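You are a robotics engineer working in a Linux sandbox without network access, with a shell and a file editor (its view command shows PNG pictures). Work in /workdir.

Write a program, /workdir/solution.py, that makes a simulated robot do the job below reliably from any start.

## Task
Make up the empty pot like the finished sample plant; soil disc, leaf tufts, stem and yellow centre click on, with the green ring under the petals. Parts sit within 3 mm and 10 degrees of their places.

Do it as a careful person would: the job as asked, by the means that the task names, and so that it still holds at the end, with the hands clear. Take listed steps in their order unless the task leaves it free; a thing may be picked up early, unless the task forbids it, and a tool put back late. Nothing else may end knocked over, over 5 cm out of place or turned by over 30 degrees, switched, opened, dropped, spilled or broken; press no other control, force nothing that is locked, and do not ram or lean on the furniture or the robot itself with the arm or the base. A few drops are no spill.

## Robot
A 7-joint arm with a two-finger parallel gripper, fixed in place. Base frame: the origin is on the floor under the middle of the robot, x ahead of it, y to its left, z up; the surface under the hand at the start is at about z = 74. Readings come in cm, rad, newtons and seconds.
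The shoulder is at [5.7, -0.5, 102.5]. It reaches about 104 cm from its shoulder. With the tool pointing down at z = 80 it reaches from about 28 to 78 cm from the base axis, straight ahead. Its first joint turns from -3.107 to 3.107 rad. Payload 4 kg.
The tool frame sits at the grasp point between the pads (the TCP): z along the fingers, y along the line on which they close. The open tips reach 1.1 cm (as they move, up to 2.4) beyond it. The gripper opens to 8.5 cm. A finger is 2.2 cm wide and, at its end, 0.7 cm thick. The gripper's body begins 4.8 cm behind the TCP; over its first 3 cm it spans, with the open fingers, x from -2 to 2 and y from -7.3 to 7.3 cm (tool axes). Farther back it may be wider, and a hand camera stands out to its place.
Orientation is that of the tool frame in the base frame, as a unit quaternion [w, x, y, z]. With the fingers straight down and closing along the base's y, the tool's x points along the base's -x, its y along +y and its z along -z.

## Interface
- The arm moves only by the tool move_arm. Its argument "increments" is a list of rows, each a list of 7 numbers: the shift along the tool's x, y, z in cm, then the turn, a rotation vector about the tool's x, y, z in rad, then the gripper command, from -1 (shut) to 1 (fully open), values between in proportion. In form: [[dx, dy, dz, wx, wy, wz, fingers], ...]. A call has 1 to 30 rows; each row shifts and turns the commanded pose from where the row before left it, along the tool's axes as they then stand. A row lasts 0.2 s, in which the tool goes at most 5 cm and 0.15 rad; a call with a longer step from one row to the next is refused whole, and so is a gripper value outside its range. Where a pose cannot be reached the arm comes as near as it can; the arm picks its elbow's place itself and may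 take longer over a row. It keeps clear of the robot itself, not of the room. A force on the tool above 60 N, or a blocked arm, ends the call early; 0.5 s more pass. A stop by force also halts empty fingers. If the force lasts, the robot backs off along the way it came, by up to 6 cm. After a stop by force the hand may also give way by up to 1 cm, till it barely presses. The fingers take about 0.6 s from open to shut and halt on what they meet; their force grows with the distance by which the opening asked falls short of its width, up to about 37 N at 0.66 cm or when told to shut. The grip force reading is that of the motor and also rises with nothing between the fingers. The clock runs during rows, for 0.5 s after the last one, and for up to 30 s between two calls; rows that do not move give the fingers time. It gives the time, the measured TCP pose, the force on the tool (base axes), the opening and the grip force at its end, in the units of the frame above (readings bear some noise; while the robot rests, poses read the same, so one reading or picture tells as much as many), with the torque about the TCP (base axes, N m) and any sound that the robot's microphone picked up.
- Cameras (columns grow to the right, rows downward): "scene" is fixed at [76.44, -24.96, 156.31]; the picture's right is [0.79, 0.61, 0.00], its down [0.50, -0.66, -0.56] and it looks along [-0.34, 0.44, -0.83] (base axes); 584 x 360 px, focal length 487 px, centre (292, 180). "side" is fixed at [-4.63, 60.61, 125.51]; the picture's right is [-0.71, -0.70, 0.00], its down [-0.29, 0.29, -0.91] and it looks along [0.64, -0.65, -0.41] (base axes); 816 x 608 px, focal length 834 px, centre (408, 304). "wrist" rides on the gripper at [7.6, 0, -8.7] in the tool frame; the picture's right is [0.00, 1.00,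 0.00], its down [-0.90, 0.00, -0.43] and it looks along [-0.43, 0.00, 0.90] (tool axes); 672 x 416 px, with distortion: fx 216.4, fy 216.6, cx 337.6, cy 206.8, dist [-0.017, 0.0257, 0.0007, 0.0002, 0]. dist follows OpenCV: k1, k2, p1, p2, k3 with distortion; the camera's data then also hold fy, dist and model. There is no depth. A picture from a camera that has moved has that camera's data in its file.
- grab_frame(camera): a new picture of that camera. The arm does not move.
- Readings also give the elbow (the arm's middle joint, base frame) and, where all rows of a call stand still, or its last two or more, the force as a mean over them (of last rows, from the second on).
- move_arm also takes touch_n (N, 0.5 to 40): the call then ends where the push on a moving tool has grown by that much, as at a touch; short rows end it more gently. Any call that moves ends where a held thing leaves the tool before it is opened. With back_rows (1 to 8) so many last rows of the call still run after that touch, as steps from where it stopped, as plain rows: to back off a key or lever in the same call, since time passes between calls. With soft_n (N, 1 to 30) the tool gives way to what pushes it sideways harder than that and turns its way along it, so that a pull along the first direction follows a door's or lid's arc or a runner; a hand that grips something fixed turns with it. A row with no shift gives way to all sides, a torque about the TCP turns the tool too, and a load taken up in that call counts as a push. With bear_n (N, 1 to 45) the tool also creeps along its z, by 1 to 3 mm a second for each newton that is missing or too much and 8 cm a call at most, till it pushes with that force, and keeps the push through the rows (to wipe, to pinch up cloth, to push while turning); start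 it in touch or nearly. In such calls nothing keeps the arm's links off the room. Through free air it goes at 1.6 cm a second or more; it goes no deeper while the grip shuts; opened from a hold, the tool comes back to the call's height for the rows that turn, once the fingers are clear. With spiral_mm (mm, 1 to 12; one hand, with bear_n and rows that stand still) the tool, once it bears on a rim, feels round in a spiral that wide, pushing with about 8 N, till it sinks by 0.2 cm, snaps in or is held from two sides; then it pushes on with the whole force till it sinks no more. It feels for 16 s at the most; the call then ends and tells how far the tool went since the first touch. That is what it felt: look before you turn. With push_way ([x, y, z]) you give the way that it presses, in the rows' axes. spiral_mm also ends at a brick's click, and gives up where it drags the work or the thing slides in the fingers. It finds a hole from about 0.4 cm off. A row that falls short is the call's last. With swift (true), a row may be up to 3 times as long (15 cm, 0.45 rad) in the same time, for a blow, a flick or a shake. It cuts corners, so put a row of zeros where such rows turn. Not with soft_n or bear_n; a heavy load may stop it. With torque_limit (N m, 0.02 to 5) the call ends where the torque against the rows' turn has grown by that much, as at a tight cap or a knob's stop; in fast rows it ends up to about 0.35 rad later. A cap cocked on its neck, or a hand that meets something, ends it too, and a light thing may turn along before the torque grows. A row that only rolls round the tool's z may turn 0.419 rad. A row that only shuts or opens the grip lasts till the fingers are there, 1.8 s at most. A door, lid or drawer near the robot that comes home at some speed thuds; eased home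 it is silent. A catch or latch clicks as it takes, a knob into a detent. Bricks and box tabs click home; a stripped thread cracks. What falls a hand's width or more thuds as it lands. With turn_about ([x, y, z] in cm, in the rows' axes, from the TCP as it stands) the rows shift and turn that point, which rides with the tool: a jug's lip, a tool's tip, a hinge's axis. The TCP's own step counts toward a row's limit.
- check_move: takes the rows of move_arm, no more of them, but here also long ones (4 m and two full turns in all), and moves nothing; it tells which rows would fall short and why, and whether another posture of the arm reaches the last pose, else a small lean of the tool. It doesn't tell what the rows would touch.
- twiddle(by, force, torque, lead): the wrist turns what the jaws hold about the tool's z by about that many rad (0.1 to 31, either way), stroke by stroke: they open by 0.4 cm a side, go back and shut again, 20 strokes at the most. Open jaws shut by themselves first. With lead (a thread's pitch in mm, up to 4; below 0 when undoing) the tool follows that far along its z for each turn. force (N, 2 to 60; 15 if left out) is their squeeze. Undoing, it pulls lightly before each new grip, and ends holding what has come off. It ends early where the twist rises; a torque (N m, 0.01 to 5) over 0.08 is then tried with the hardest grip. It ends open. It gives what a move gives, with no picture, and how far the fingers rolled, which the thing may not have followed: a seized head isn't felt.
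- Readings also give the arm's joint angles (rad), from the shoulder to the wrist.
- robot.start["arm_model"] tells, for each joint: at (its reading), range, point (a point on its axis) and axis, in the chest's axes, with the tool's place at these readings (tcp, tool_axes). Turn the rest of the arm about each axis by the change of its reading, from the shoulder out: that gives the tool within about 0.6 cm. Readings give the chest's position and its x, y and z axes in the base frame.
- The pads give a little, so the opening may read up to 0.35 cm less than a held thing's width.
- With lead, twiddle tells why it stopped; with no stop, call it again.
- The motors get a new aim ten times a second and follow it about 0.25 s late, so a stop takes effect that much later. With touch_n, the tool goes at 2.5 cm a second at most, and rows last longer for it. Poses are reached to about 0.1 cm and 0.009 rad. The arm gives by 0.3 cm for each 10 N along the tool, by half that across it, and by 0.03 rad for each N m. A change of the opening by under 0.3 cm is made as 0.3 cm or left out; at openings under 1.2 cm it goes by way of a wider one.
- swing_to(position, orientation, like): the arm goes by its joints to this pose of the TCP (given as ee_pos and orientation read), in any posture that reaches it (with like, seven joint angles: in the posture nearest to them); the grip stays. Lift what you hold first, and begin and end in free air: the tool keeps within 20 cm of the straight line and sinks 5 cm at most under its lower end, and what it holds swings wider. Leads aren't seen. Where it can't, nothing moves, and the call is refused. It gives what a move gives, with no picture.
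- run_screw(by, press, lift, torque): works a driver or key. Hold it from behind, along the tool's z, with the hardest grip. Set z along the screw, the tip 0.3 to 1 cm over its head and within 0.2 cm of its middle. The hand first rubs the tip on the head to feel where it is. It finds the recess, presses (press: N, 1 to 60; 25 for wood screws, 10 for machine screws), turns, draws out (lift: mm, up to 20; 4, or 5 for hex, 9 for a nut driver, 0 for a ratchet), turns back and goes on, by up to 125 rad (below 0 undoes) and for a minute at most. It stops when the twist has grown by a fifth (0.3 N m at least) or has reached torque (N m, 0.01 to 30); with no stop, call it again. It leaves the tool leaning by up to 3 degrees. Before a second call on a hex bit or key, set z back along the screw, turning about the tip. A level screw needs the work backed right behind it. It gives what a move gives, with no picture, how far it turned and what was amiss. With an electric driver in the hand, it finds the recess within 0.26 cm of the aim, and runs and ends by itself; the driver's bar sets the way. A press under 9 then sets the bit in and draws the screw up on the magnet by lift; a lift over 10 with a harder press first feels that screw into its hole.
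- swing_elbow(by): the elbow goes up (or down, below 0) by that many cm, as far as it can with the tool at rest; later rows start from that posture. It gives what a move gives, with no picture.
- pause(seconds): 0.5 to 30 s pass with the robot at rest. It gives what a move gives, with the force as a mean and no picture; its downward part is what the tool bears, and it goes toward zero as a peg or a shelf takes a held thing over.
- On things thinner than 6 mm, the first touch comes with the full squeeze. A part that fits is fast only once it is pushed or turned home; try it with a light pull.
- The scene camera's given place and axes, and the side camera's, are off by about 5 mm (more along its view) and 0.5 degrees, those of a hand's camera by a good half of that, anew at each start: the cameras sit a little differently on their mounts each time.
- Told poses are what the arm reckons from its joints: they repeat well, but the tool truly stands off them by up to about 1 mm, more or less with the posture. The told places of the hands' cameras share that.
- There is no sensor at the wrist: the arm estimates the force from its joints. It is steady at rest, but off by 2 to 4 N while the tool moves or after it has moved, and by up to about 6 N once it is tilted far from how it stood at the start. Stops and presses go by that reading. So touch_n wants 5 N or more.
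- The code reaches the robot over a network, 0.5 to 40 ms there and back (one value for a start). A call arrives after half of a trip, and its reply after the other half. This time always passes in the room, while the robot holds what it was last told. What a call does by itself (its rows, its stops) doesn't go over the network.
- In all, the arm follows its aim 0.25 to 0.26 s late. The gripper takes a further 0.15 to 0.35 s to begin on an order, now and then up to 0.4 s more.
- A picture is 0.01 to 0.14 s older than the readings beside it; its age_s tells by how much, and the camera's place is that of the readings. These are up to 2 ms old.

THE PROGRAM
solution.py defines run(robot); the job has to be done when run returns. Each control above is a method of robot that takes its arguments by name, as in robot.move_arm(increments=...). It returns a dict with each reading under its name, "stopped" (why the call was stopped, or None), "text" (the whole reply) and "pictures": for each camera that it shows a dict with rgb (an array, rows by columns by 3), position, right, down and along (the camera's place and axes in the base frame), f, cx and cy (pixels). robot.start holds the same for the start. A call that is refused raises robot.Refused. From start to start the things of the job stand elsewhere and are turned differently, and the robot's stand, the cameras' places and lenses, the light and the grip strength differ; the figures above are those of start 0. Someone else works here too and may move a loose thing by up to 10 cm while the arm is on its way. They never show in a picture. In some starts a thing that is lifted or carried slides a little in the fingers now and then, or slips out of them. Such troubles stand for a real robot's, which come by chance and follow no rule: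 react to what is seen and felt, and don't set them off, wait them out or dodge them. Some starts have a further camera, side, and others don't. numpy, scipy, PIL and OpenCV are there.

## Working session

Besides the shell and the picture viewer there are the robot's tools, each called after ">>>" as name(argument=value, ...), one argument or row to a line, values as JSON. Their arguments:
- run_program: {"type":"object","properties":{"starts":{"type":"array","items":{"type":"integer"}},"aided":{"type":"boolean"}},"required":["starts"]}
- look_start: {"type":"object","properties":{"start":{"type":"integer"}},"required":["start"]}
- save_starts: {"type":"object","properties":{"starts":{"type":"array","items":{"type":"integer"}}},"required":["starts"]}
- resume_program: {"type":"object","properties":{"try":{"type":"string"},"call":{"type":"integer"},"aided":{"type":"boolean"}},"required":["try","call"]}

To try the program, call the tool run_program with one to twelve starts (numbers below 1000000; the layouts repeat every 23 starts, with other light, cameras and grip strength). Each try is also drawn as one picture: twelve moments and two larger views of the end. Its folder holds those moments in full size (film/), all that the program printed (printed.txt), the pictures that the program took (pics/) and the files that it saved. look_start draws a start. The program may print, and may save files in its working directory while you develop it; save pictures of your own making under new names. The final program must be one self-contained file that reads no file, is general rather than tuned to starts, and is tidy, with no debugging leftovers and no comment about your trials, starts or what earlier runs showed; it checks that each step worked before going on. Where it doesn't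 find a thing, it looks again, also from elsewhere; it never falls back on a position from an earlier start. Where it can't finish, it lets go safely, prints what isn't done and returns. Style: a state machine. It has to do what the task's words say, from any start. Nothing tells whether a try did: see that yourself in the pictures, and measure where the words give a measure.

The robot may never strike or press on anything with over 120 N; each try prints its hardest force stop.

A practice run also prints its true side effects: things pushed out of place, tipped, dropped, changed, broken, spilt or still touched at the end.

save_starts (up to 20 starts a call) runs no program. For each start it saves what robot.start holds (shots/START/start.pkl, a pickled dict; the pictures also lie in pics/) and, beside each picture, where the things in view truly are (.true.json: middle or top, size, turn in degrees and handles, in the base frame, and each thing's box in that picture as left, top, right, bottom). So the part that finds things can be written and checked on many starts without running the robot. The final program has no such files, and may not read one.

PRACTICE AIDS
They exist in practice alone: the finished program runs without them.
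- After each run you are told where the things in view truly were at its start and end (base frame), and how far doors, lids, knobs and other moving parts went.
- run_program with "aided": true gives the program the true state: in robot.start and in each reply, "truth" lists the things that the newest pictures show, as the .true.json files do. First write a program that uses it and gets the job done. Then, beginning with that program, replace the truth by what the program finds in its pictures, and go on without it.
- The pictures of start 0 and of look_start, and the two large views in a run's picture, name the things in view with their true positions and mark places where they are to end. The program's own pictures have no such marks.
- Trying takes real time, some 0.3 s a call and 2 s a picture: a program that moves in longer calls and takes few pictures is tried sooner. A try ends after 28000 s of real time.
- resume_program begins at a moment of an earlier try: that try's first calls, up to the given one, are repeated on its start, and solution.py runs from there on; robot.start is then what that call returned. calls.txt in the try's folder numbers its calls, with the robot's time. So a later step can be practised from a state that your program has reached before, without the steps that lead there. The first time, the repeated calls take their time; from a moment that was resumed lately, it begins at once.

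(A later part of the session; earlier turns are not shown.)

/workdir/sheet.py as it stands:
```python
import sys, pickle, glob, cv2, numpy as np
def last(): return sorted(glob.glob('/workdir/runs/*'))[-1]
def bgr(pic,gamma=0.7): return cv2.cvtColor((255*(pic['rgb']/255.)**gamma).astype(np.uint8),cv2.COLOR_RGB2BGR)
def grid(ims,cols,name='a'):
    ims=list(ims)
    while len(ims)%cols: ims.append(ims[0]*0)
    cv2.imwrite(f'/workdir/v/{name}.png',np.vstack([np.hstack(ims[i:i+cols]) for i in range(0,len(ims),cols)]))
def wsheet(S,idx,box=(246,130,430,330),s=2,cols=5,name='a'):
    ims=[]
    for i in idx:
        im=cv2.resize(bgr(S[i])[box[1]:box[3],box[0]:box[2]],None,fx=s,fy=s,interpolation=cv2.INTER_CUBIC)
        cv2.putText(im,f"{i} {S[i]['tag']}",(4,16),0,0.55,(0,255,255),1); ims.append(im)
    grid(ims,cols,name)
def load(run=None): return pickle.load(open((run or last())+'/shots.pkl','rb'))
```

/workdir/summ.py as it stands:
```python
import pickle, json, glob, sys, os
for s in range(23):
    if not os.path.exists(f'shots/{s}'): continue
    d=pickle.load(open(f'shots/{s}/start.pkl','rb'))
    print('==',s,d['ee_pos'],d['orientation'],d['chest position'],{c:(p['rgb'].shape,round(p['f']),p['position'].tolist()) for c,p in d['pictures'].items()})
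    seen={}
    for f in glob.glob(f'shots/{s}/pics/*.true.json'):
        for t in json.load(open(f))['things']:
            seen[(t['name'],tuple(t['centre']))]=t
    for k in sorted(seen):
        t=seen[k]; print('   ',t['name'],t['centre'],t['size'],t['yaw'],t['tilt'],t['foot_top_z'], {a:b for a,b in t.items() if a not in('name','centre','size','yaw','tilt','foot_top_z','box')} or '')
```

View /workdir/v/a.png

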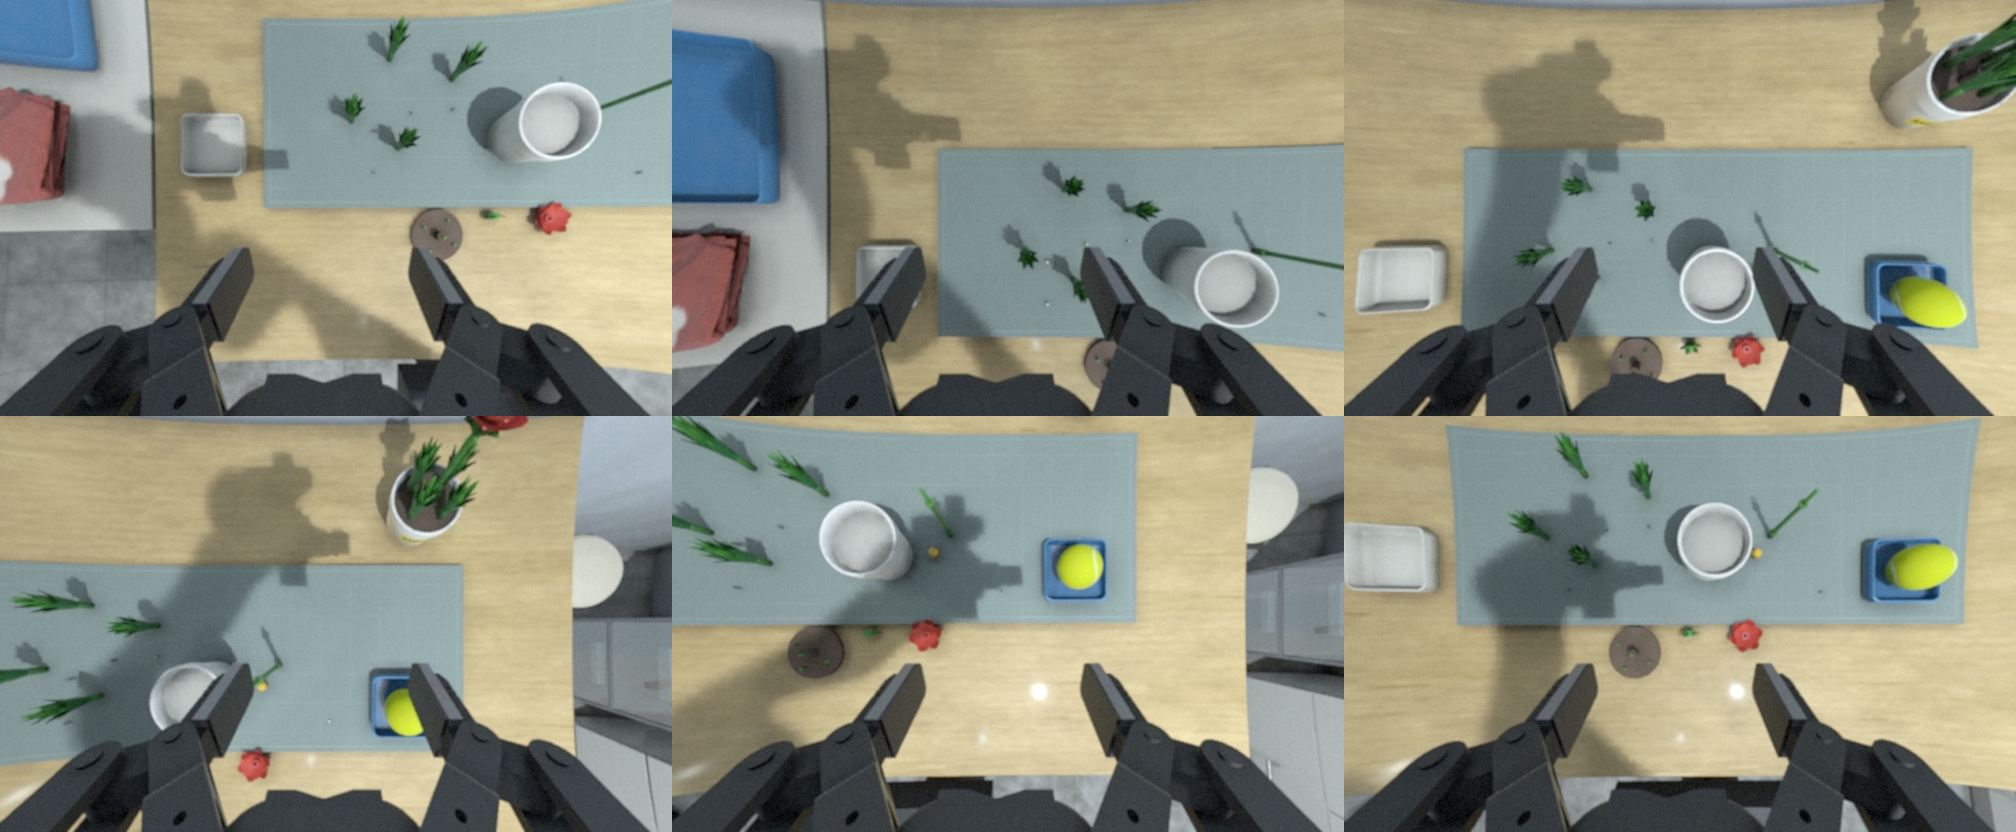

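View /workdir/v/b.png

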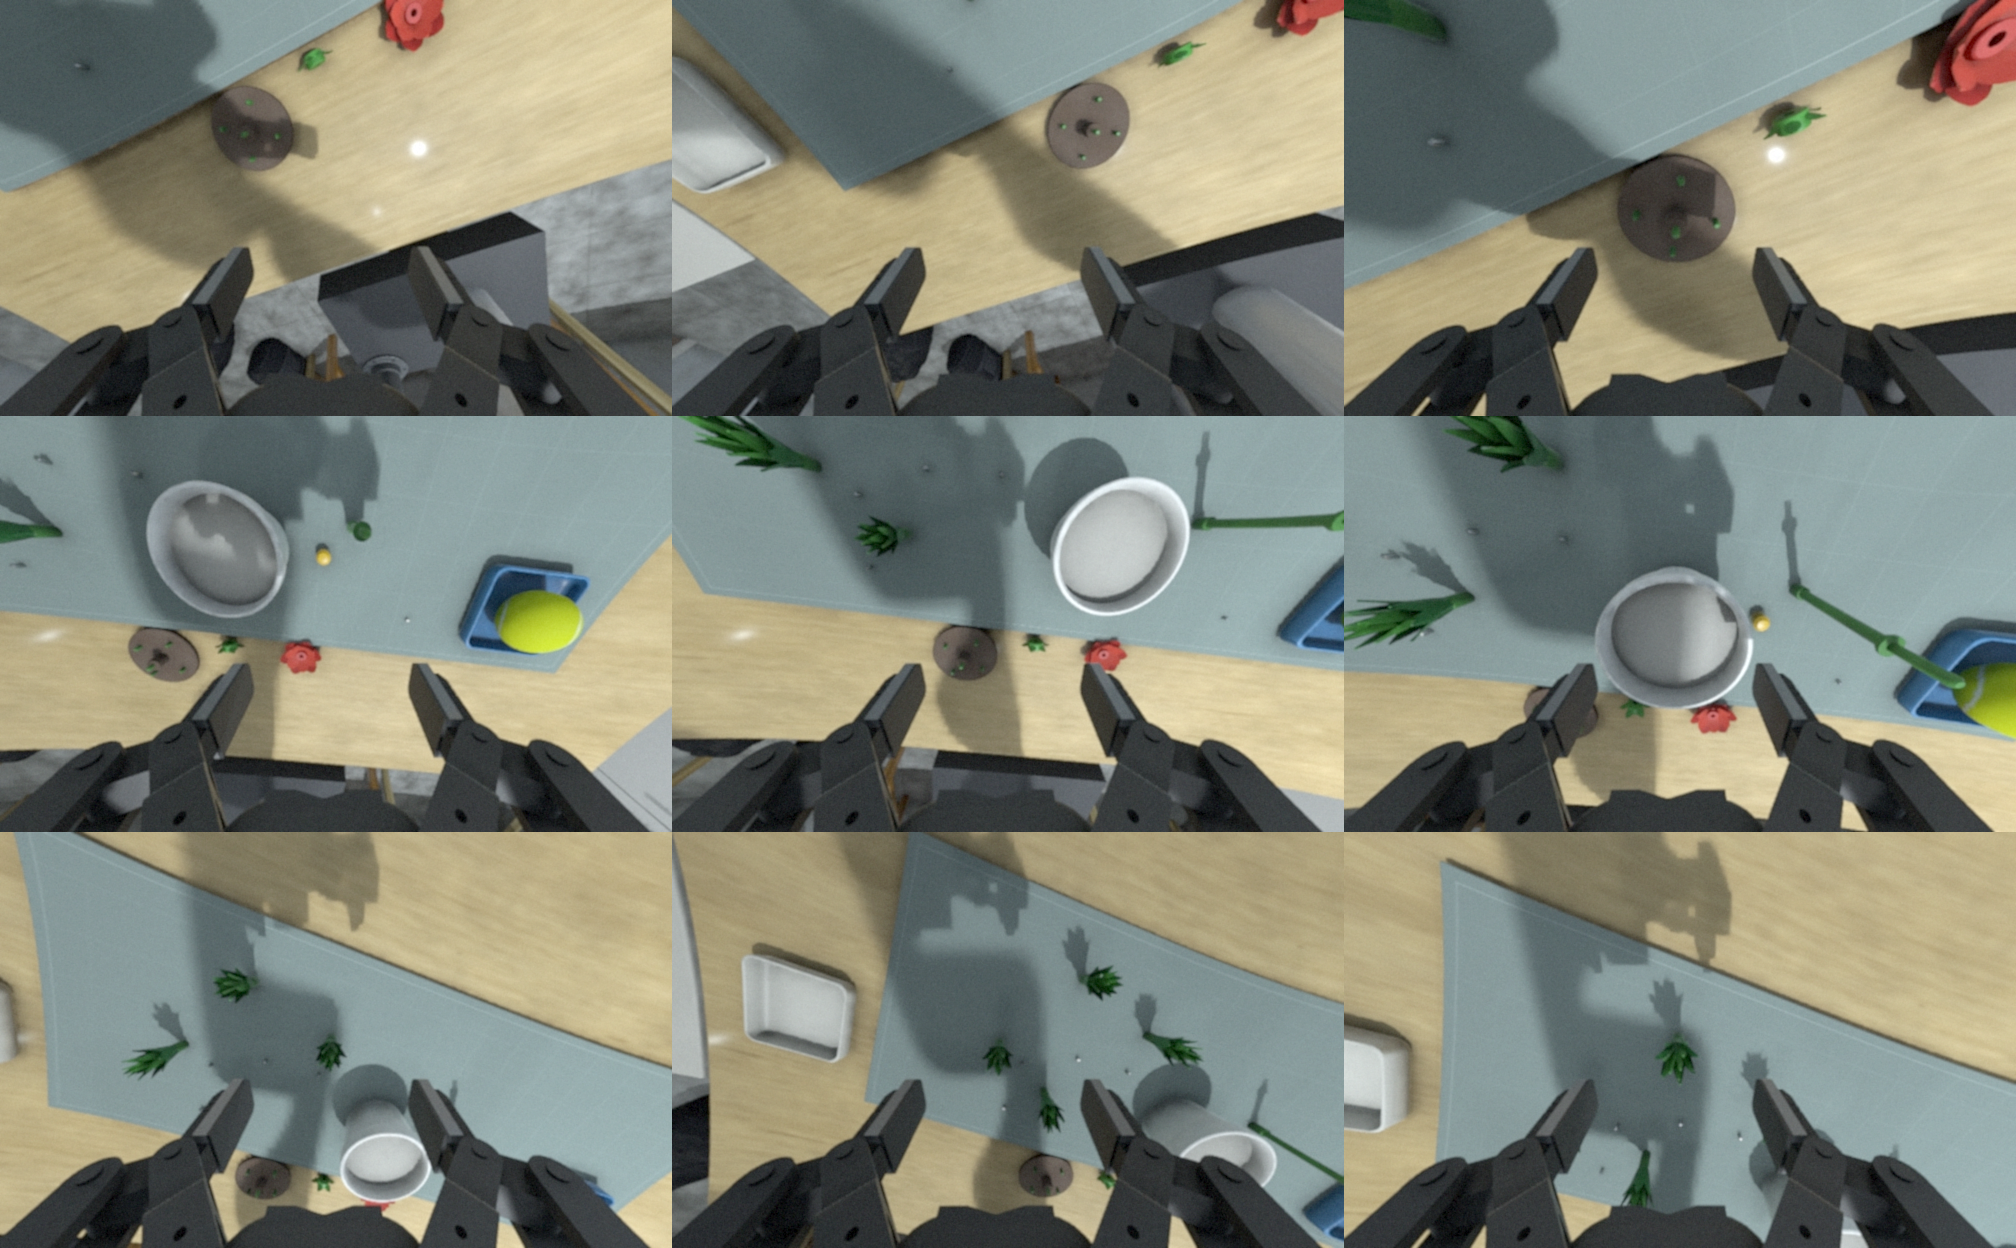

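View /workdir/v/c.png

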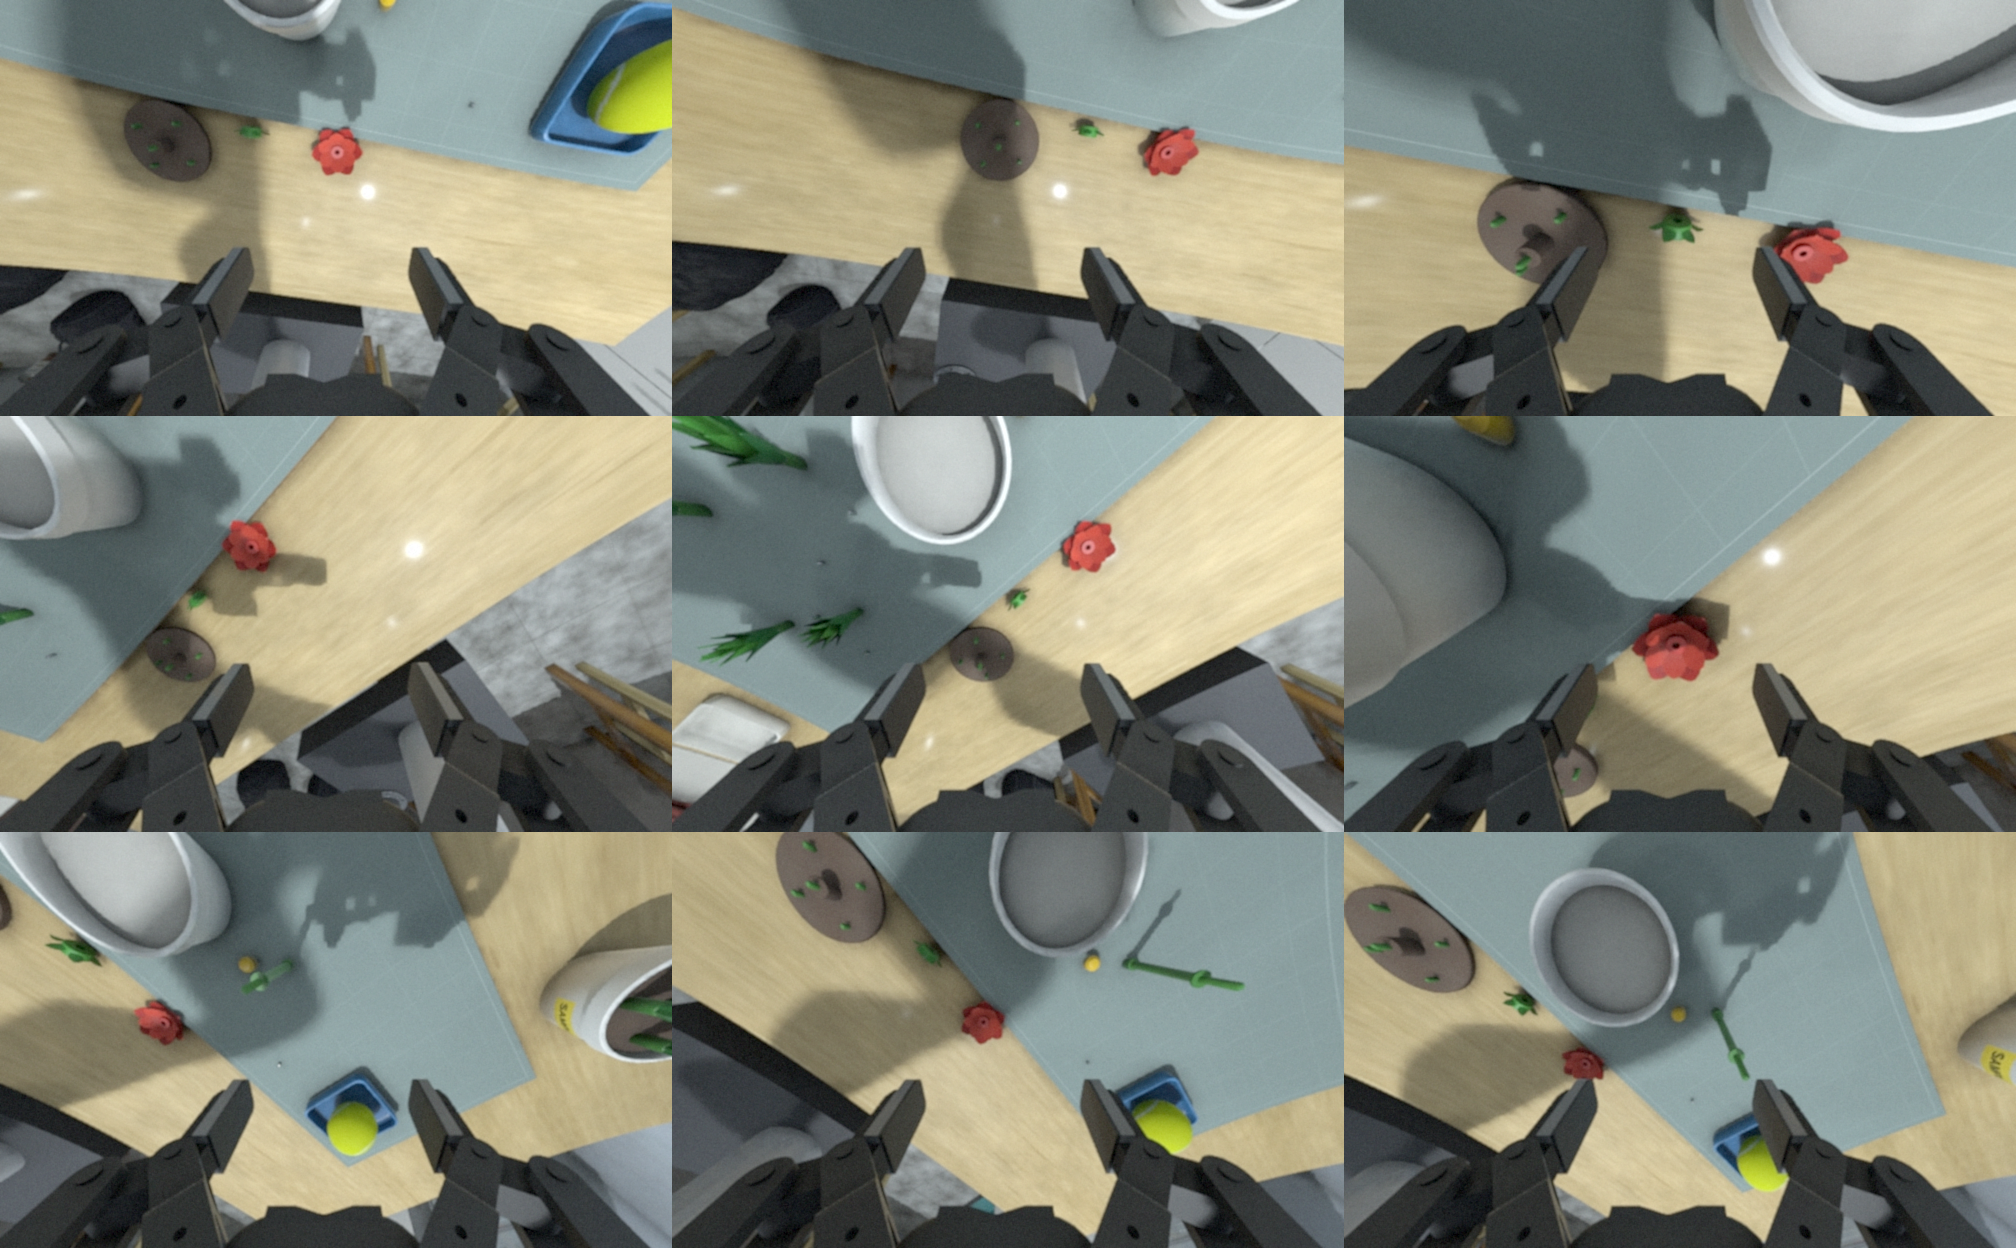

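```bash
cd /workdir && python3 -c "
from sheet import *
S=load('runs/006_start16'); print([(i,s['tag']) for i,s in enumerate(S)])
S2=load('runs/007_start16'); print([(i,s['tag']) for i,s in enumerate(S2)])
S3=load('runs/008_start3'); print([(i,s['tag']) for i,s in enumerate(S3)])
A=[s for s in S if s['cam']=='wrist']; B=[s for s in S2 if s['cam']=='wrist']
wsheet(A,range(min(20,len(A))),name='a')
wsheet(B,range(min(20,len(B))),name='b')
print(len(A),len(B))
"; python3 summ.py | awk '/^==/{print $1,$2} !/^==/{print}' | head -60
```

```text
[(0, 'disc'), (1, 'disc low'), (2, 'disc gripped'), (3, 'disc held'), (4, 'disc over pot'), (5, 'touch'), (6, 'pressed'), (7, 'placed'), (8, 'tuft'), (9, 'tuft low'), (10, 'tuft gripped'), (11, ''), (12, 'tuft held'), (13, 'tuft'), (14, 'tuft low'), (15, 'tuft gripped'), (16, ''), (17, 'tuft held'), (18, 'tuft'), (19, 'tuft low'), (20, 'tuft gripped'), (21, ''), (22, 'tuft held')]
[(0, 'tuft'), (1, 'tuft held'), (2, 'hover'), (3, 'touch'), (4, 'pressed'), (5, 'placed'), (6, 'tuft'), (7, 'tuft held'), (8, 'hover'), (9, 'touch'), (10, 'spiral'), (11, 'pressed'), (12, 'placed'), (13, 'tuft'), (14, 'tuft held'), (15, 'hover'), (16, 'touch'), (17, 'pressed'), (18, 'placed'), (19, 'tuft'), (20, 'tuft held'), (21, 'hover'), (22, 'touch'), (23, 'spiral'), (24, 'pressed'), (25, 'placed'), (26, 'stem'), (27, 'stem held'), (28, 'hover'), (29, 'touch'), (30, 'pressed'), (31, 'placed'), (32, ''), (33, 'sepal'), (34, 'sepal held'), (35, 'hover'), (36, 'touch'), (37, 'pressed'), (38, 'placed'), (39, 'petal'), (40, 'petal held'), (41, 'hover'), (42, 'touch'), (43, 'pressed'), (44, 'placed'), (45, 'centre'), (46, 'centre held'), (47, 'hover'), (48, 'touch'), (49, 'spiral'), (50, 'pressed'), (51, 'placed'), (52, '')]
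[(0, 'sepal ring'), (1, 'sepal ring held'), (2, 'sepal ring'), (3, 'sepal ring'), (4, 'flower centre'), (5, 'flower centre held'), (6, 'flower centre'), (7, 'flower centre'), (8, 'leaf tuft'), (9, 'leaf tuft held'), (10, 'leaf tuft'), (11, 'leaf tuft'), (12, 'flower stem'), (13, 'flower stem held'), (14, 'flower stem'), (15, 'flower stem'), (16, 'soil disc'), (17, 'soil disc held'), (18, 'soil disc'), (19, 'soil disc'), (20, 'petal ring'), (21, 'petal ring held'), (22, 'petal ring'), (23, 'petal ring')]
20 51
== 0
    empty flower pot [59.4, 4.0, 78.6] [10.1, 10.1, 7.5] -90.0 0 [74.9, 82.4] 
    flower centre [59.6, -3.9, 75.8] [1.5, 1.5, 1.8] 41.0 0 [74.9, 76.6] 
    flower stem [62.9, -6.5, 81.2] [1.2, 1.2, 12.6] -90.0 0 [74.9, 87.5] 
    leaf tuft [58.0, 23.2, 78.7] [3.4, 3.3, 7.7] -137.0 0 [74.9, 82.6] 
    leaf tuft [62.6, 31.1, 78.7] [3.4, 3.3, 7.7] -103.0 0 [74.9, 82.6] 
    leaf tuft [69.6, 14.1, 78.7] [3.4, 3.3, 7.7] -178.0 0 [74.9, 82.6] 
    leaf tuft [73.0, 24.6, 78.7] [3.4, 3.3, 7.7] 49.0 0 [74.9, 82.6] 
    petal ring [46.0, -2.3, 74.8] [5.8, 5.1, 1.5] 163.0 3 [73.8, 75.8] 
    plant kit board [63.9, 4.0, 74.8] [84.0, 32.0, 1.7] -90.0 0 [74.0, 75.7] 
    sepal ring [46.4, 7.3, 74.9] [2.0, 2.0, 1.0] 94.0 90 [73.6, 76.2] 
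    soil disc [43.2, 16.5, 75.7] [8.9, 8.9, 3.5] -165.0 0 [74.0, 77.5] 
== 1
    empty flower pot [64.4, 9.0, 78.6] [10.1, 10.1, 7.5] -90.0 0 [74.9, 82.4] 
    flower centre [68.5, -12.1, 75.8] [1.5, 1.5, 1.8] -147.0 0 [74.9, 76.6] 
    flower stem [67.9, -1.5, 81.2] [1.2, 1.2, 12.6] -90.0 0 [74.9, 87.5] 
    leaf tuft [55.1, 9.0, 78.7] [3.4, 3.3, 7.7] -15.0 0 [74.9, 82.6] 
    leaf tuft [68.1, 38.5, 78.7] [3.4, 3.3, 7.7] 27.0 0 [74.9, 82.6] 
    leaf tuft [75.7, 21.1, 78.7] [3.4, 3.3, 7.7] -52.0 0 [74.9, 82.6] 
    leaf tuft [75.9, 15.0, 78.7] [3.4, 3.3, 7.7] 101.0 0 [74.9, 82.6] 
    petal ring [58.1, -2.7, 75.7] [5.8, 5.1, 1.5] 28.0 0 [74.9, 76.4] 
    sepal ring [51.8, -11.2, 74.5] [2.0, 2.0, 1.0] -180.0 0 [74.0, 75.0] 
    soil disc [50.2, 23.1, 76.3] [8.9, 8.9, 3.5] 155.0 8 [73.8, 78.8] 
== 2
    blue odds dish [-22.0, -51.4, 76.0] [10.0, 10.0, 2.2] 180.0 0 [74.9, 77.1] 
    empty flower pot [9.0, -54.4, 78.6] [10.1, 10.1, 7.5] 180.0 0 [74.9, 82.4] 
    flower centre [18.0, -61.1, 75.8] [1.5, 1.5, 1.8] -93.0 0 [74.9, 76.6] 
    flower stem [-1.5, -57.9, 81.2] [1.2, 1.2, 12.6] 180.0 0 [74.9, 87.5] 
    leaf tuft [17.9, -38.8, 77.8] [3.4, 3.3, 7.7] -40.0 0 [74.0, 81.7] 
    leaf tuft [18.2, -68.3, 78.7] [3.4, 3.3, 7.7] -98.0 0 [74.9, 82.6] 
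    leaf tuft [22.2, -57.8, 78.7] [3.4, 3.3, 7.7] -105.0 0 [74.9, 82.6] 
    leaf tuft [40.9, -56.9, 78.7] [3.4, 3.3, 7.7] 148.0 0 [74.9, 82.6] 
    petal ring [5.1, -32.3, 74.8] [5.8, 5.1, 1.5] 44.0 0 [74.0, 75.5] 
    plant kit board [9.0, -58.9, 74.8] [84.0, 32.0, 1.7] 180.0 0 [74.0, 75.7] 
    sepal ring [-12.5, -43.2, 75.4] [2.0, 2.0, 1.0] 24.0 0 [74.9, 75.9] 
    soil disc [35.5, -41.2, 76.4] [8.9, 8.9, 3.5] 141.0 9 [73.7, 79.1] 
    tennis ball [-22.0, -51.4, 78.6] [6.6, 6.6, 6.6] 0.0 0 [75.3, 81.9] 
== 3
    blue odds dish [56.4, -37.0, 76.0] [10.0, 10.0, 2.2] -90.0 0 [74.9, 77.1] 
    empty flower pot [55.1, -6.2, 78.6] [10.1, 10.1, 7.5] -112.0 0 [74.9, 82.4] 
    flower centre [65.3, -8.1, 75.8] [1.5, 1.5, 1.8] 108.0 0 [74.9, 76.6] 
    flower stem [62.9, -16.5, 81.2] [1.2, 1.2, 12.6] -90.0 0 [74.9, 87.5] 
    leaf tuft [34.0, 2.0, 77.8] [3.4, 3.3, 7.7] -30.0 0 [74.0, 81.7] 
    leaf tuft [59.9, 21.9, 78.7] [3.4, 3.3, 7.7] -4.0 0 [74.9, 82.6] 
    leaf tuft [64.4, 4.0, 78.7] [3.4, 3.3, 7.7] -90.0 0 [74.9, 82.6] 
    leaf tuft [68.6, 12.6, 78.7] [3.4, 3.3, 7.7] 132.0 0 [74.9, 82.6] 
    petal ring [46.4, -18.5, 74.9] [5.8, 5.1, 1.5] 180.0 10 [73.5, 76.2] 
    plant kit board [63.9, -6.0, 74.8] [84.0, 32.0, 1.7] -90.0 0 [74.0, 75.7] 
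    sepal ring [58.8, -23.4, 75.4] [2.0, 2.0, 1.0] -91.0 0 [74.9, 75.9] 
    soil disc [54.1, 7.5, 76.6] [8.9, 8.9, 3.5] -78.0 0 [74.9, 78.4] 
    tennis ball [56.4, -37.0, 78.6] [6.6, 6.6, 6.6] 90.0 0 [75.3, 81.9] 
== 4
    empty flower pot [62.9, 1.8, 78.6] [10.1, 10.1, 7.5] 102.0 0 [74.9, 82.4] 
    flower centre [74.3, -3.6, 75.8] [1.5, 1.5, 1.8] -90.0 0 [74.9, 76.6] 
    flower stem [72.9, -6.5, 81.2] [1.2, 1.2, 12.6] -90.0 0 [74.9, 87.5] 
    leaf tuft [50.7, 13.5, 77.8] [3.4, 3.3, 7.7] -41.0 0 [74.0, 81.7] 
    leaf tuft [69.5, 31.3, 78.7] [3.4, 3.3, 7.7] -27.0 0 [74.9, 82.6] 
    leaf tuft [72.4, 2.5, 78.7] [3.4, 3.3, 7.7] 152.0 0 [74.9, 82.6] 
    leaf tuft [77.5, 8.5, 78.7] [3.4, 3.3, 7.7] 94.0 0 [74.9, 82.6] 
    petal ring [47.1, -5.2, 74.8] [5.8, 5.1, 1.5] -151.0 0 [74.0, 75.5] Traceback (most recent call last):
  File "/workdir/summ.py", line 11, in <module>
    t=seen[k]; print('   ',t['name'],t['centre'],t['size'],t['yaw'],t['tilt'],t['foot_top_z'], {a:b for a,b in t.items() if a not in('name','centre','size','yaw','tilt','foot_top_z','box')} or '')
               ~~~~~^^^^^^^^^^^^^^^^^^^^^^^^^^^^^^^^^^^^^^^^^^^^^^^^^^^^^^^^^^^^^^^^^^^^^^^^^^^^^^^^^^^^^^^^^^^^^^^^^^^^^^^^^^^^^^^^^^^^^^^^^^^^^^^^^^^^^^^^^^^^^^^^^^^^^^^^^^^^^^^^^^^^^^^^^^^^^^^^
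BrokenPipeError: [Errno 32] Broken pipe
```

View /workdir/v/a.png

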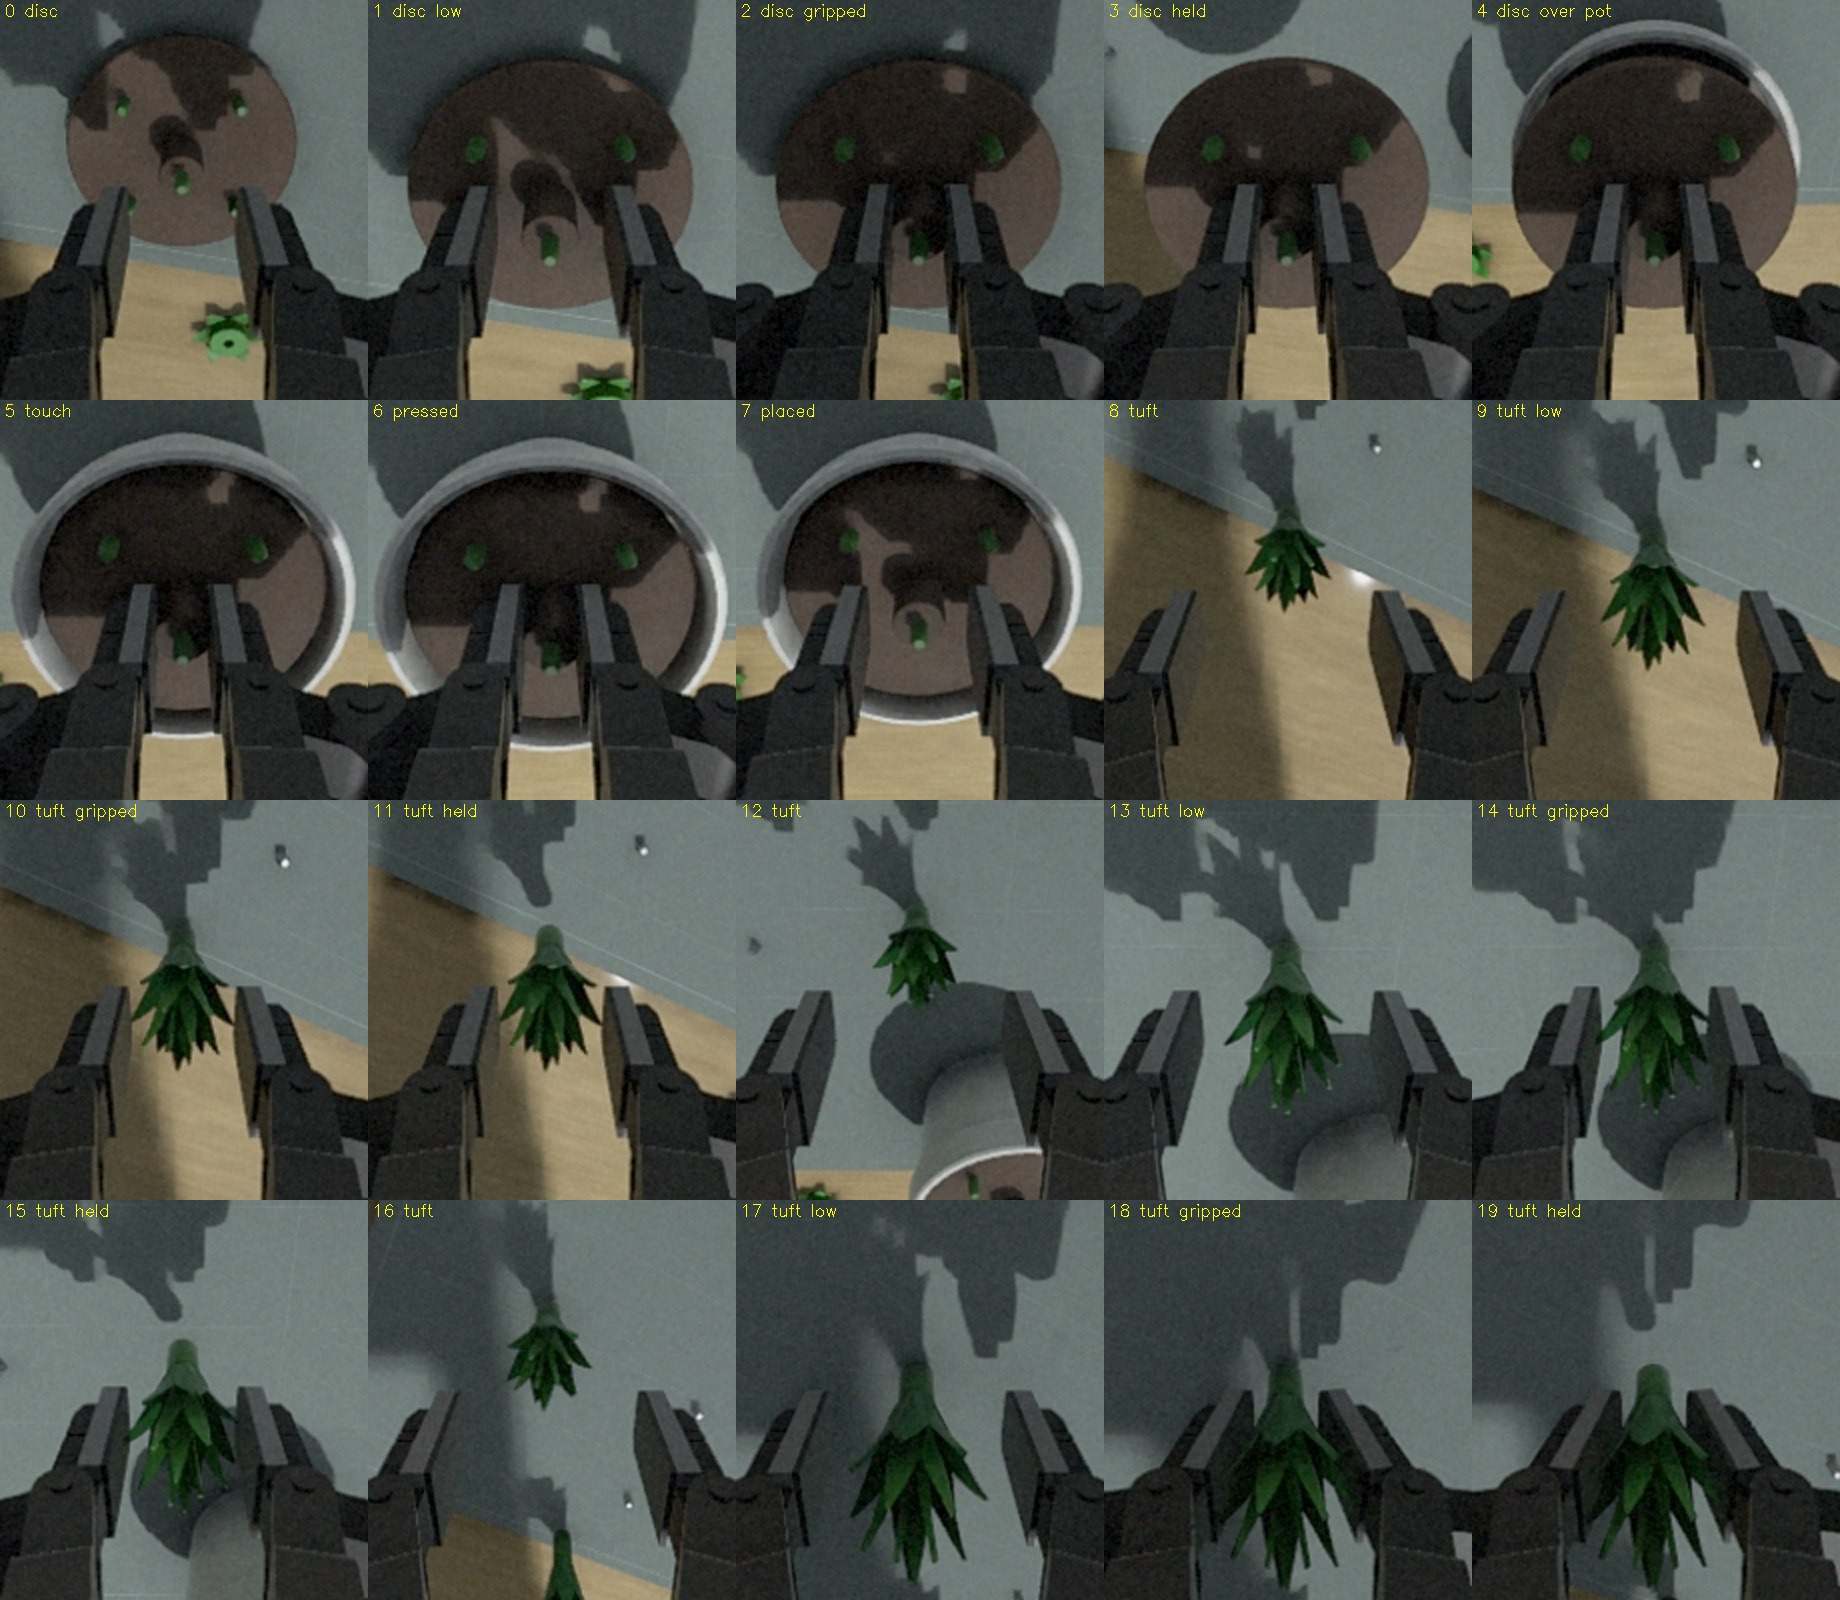

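View /workdir/v/b.png

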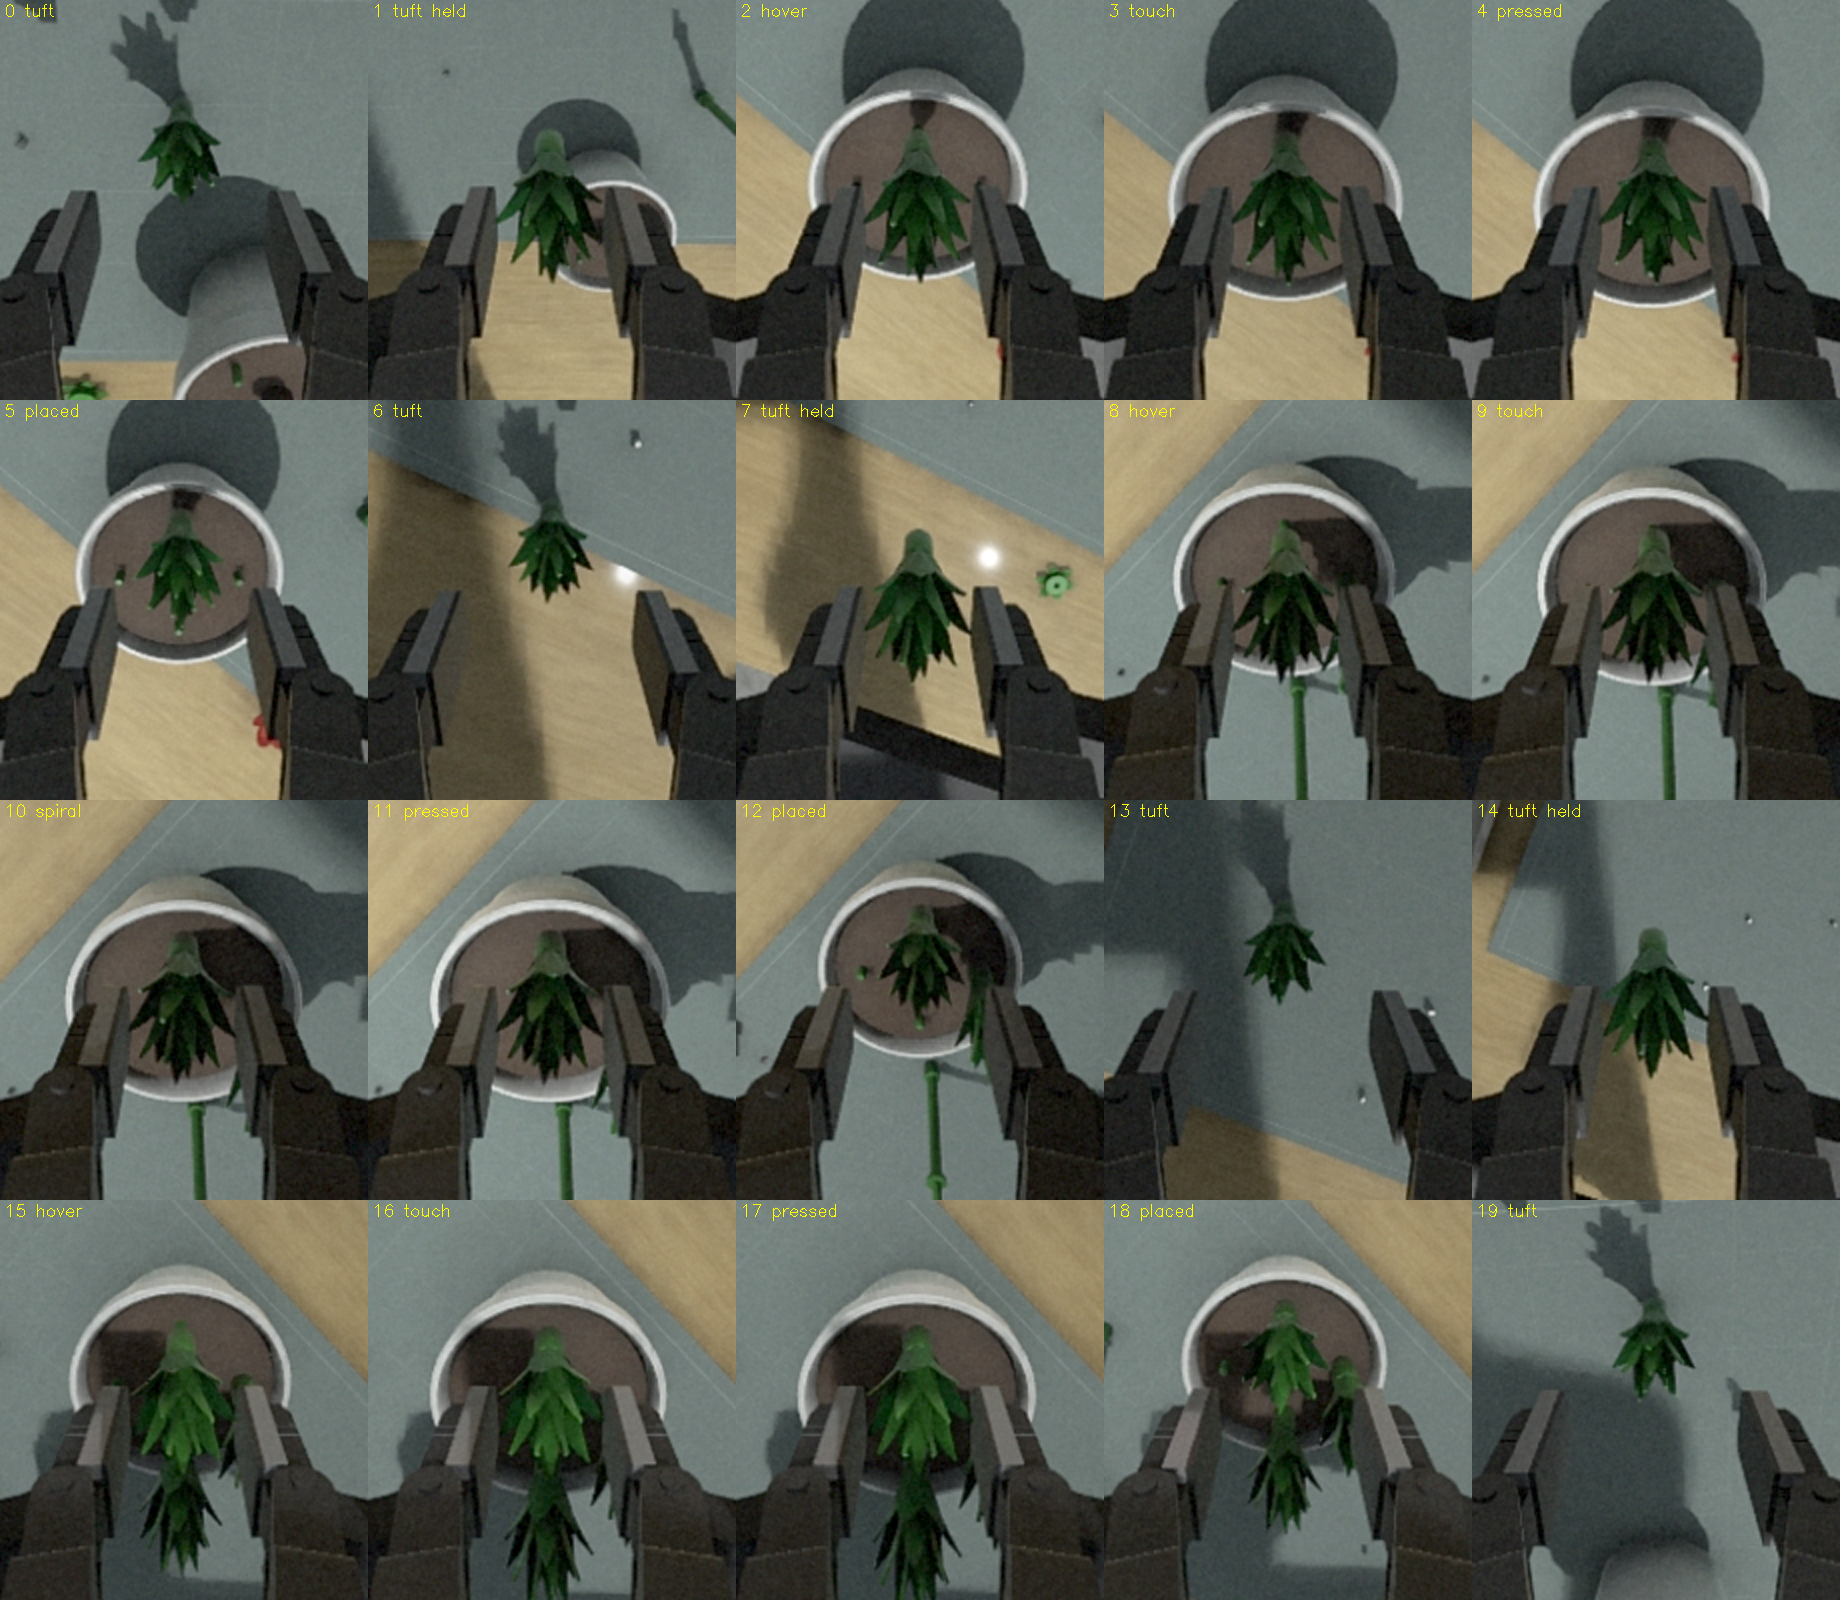

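```bash
cd /workdir && python3 -c "
from sheet import *
S2=load('runs/007_start16')
wsheet(S2,[26,27,28,29,31,33,34,35,36,38,39,40,41,42,44,45,46,47,48,51],name='a')
"; python3 - <<'E'
import pickle, json, glob, sys, os
import numpy as np
ab={'empty flower pot':'pot','flower centre':'ctr','flower stem':'stem','leaf tuft':'T','petal ring':'pet','sepal ring':'sep','soil disc':'disc','plant kit board':'B','tennis ball':'ball'}
for s in range(23):
    d=pickle.load(open(f'/workdir/shots/{s}/start.pkl','rb'))
    seen={}
    for f in glob.glob(f'/workdir/shots/{s}/pics/*.true.json'):
        for t in json.load(open(f))['things']:
            seen[(t['name'],tuple(t['centre']))]=t
    print(s,np.round(d['ee_pos']).astype(int).tolist(),' '.join(f"{ab[k[0]]}({k[1][0]:.0f},{k[1][1]:.0f}{'/%d'%seen[k]['tilt'] if seen[k]['tilt'] else ''}{'t' if seen[k]['foot_top_z'][0]<74.3 and k[0]!='plant kit board' else ''})" for k in sorted(seen) if k[0] in ab))
E
```

```text
0 [45, 8, 112] pot(59,4) ctr(60,-4) stem(63,-6) T(58,23) T(63,31) T(70,14) T(73,25) pet(46,-2/3t) B(64,4) sep(46,7/90t) disc(43,16t)
1 [31, 34, 108] pot(64,9) ctr(68,-12) stem(68,-2) T(55,9) T(68,38) T(76,21) T(76,15) pet(58,-3) sep(52,-11t) disc(50,23/8t)
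2 [4, -42, 106] pot(9,-54) ctr(18,-61) stem(-2,-58) T(18,-39t) T(18,-68) T(22,-58) T(41,-57) pet(5,-32t) B(9,-59) sep(-12,-43) disc(36,-41/9t) ball(-22,-51)
3 [53, -7, 102] pot(55,-6) ctr(65,-8) stem(63,-16) T(34,2t) T(60,22) T(64,4) T(69,13) pet(46,-18/10t) B(64,-6) sep(59,-23) disc(54,8) ball(56,-37)
4 [43, 17, 103] pot(63,2) ctr(74,-4) stem(73,-6) T(51,14t) T(70,31) T(72,2) T(78,8) pet(47,-5t) B(74,4) sep(53,4t) disc(59,27)
5 [26, 38, 106] pot(57,15) ctr(66,-6) stem(62,4) T(54,31) T(63,42) T(64,28) T(70,-2) pet(46,9/17t) sep(49,-5) disc(42,20t)
6 [51, -8, 106] pot(50,2/8t) ctr(66,1) stem(68,-12) T(62,13) T(74,22) T(77,-1) T(78,-8) pet(46,-18t) B(69,-1) sep(46,-9t) disc(49,20/6t) ball(61,-32)
7 [54, -6, 103] pot(64,3) ctr(77,-4) stem(72,-7) T(69,26) T(75,1) T(76,34) T(78,-12) pet(58,-7) B(74,3) sep(56,-18/90t) disc(59,35) ball(65,-28)
8 [46, -2, 109] pot(64,5) ctr(72,-16) stem(67,-5) T(54,28) T(65,22) T(67,31) T(74,10) pet(50,-13t) B(68,5) sep(63,-7) disc(51,5/10t) ball(61,-26)
9 [45, 10, 109] pot(62,5) ctr(78,8) stem(73,-12) T(44,17t) T(71,27) T(78,17) T(80,-5) pet(51,-16t) sep(66,-24) disc(60,31)
10 [34, 31, 109] pot(52,-1) ctr(67,-13) stem(63,-12) T(40,18t) T(63,30) T(64,8) T(67,-21) pet(35,-10t) sep(55,-22) disc(54,12)
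11 [46, 3, 102] pot(64,12) ctr(76,-0) stem(69,2) T(48,40t) T(67,44) T(67,36) T(78,16) pet(48,13t) B(70,13) sep(57,-8) disc(60,27) ball(62,-18)
12 [50, -15, 103] pot(64,-6) ctr(76,-13) stem(68,-16) T(43,18t) T(66,12) T(66,24) T(72,10) pet(54,-7) B(69,-6) sep(52,-16t) disc(55,8) ball(61,-37)
13 [24, 29, 111] pot(62,14) ctr(75,-6) stem(68,4) T(56,40) T(71,41) T(74,12) T(75,23) pet(47,1t) sep(55,3) disc(62,30)
14 [45, 9, 111] pot(56,13) ctr(70,1) stem(68,-2) T(63,41) T(67,11) T(67,32) T(73,29) pet(48,-3t) B(69,9) sep(60,27) disc(39,24t)
15 [33, 18, 112] pot(59,-1) ctr(64,-23) stem(63,-12) T(51,30) T(67,12) T(68,24) T(69,-11) pet(56,-17) sep(39,-3t) disc(46,11/9t)
16 [50, -22, 104] pot(54,-4) ctr(60,-22) stem(63,-12) T(49,24) T(62,32) T(66,1) T(74,-5) pet(48,-21) B(64,-1) sep(44,8t) disc(54,12) ball(56,-32)
17 [33, 30, 104] pot(59,1) ctr(72,5) stem(63,-16) T(53,27) T(64,12) T(67,22) T(74,-0) pet(54,-17) sep(45,-10t) disc(46,6/10t)
18 [42, 18, 102] pot(44,-3/7t) ctr(67,-9) stem(63,-6) T(58,5) T(60,30) T(66,25) T(72,8) pet(44,-20t) B(64,4) sep(56,-17) disc(50,18)
19 [45, -11, 105] pot(50,20/9t) ctr(67,14) stem(68,3) T(41,30t) T(66,24) T(68,38) T(76,0) pet(58,2) sep(47,31t) disc(46,5t) ball(62,-18)
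20 [45, 9, 104] pot(45,2t) ctr(67,-12) stem(68,-2) T(63,33) T(72,39) T(76,0) T(77,10) pet(47,-10t) B(69,9) sep(62,6) disc(50,18/7t) ball(62,-22)
21 [45, -10, 103] pot(46,3/12t) ctr(61,-4) stem(62,-8) T(49,35) T(62,4) T(67,32) T(69,19) pet(47,-8) B(63,3) sep(58,16) disc(36,17t) ball(54,-28)
22 [42, 19, 106] pot(63,-14) ctr(80,-15) stem(71,-16) T(64,28) T(73,-20) T(73,18) T(78,-8) pet(57,-4) sep(62,-22) disc(54,11/7t)
```

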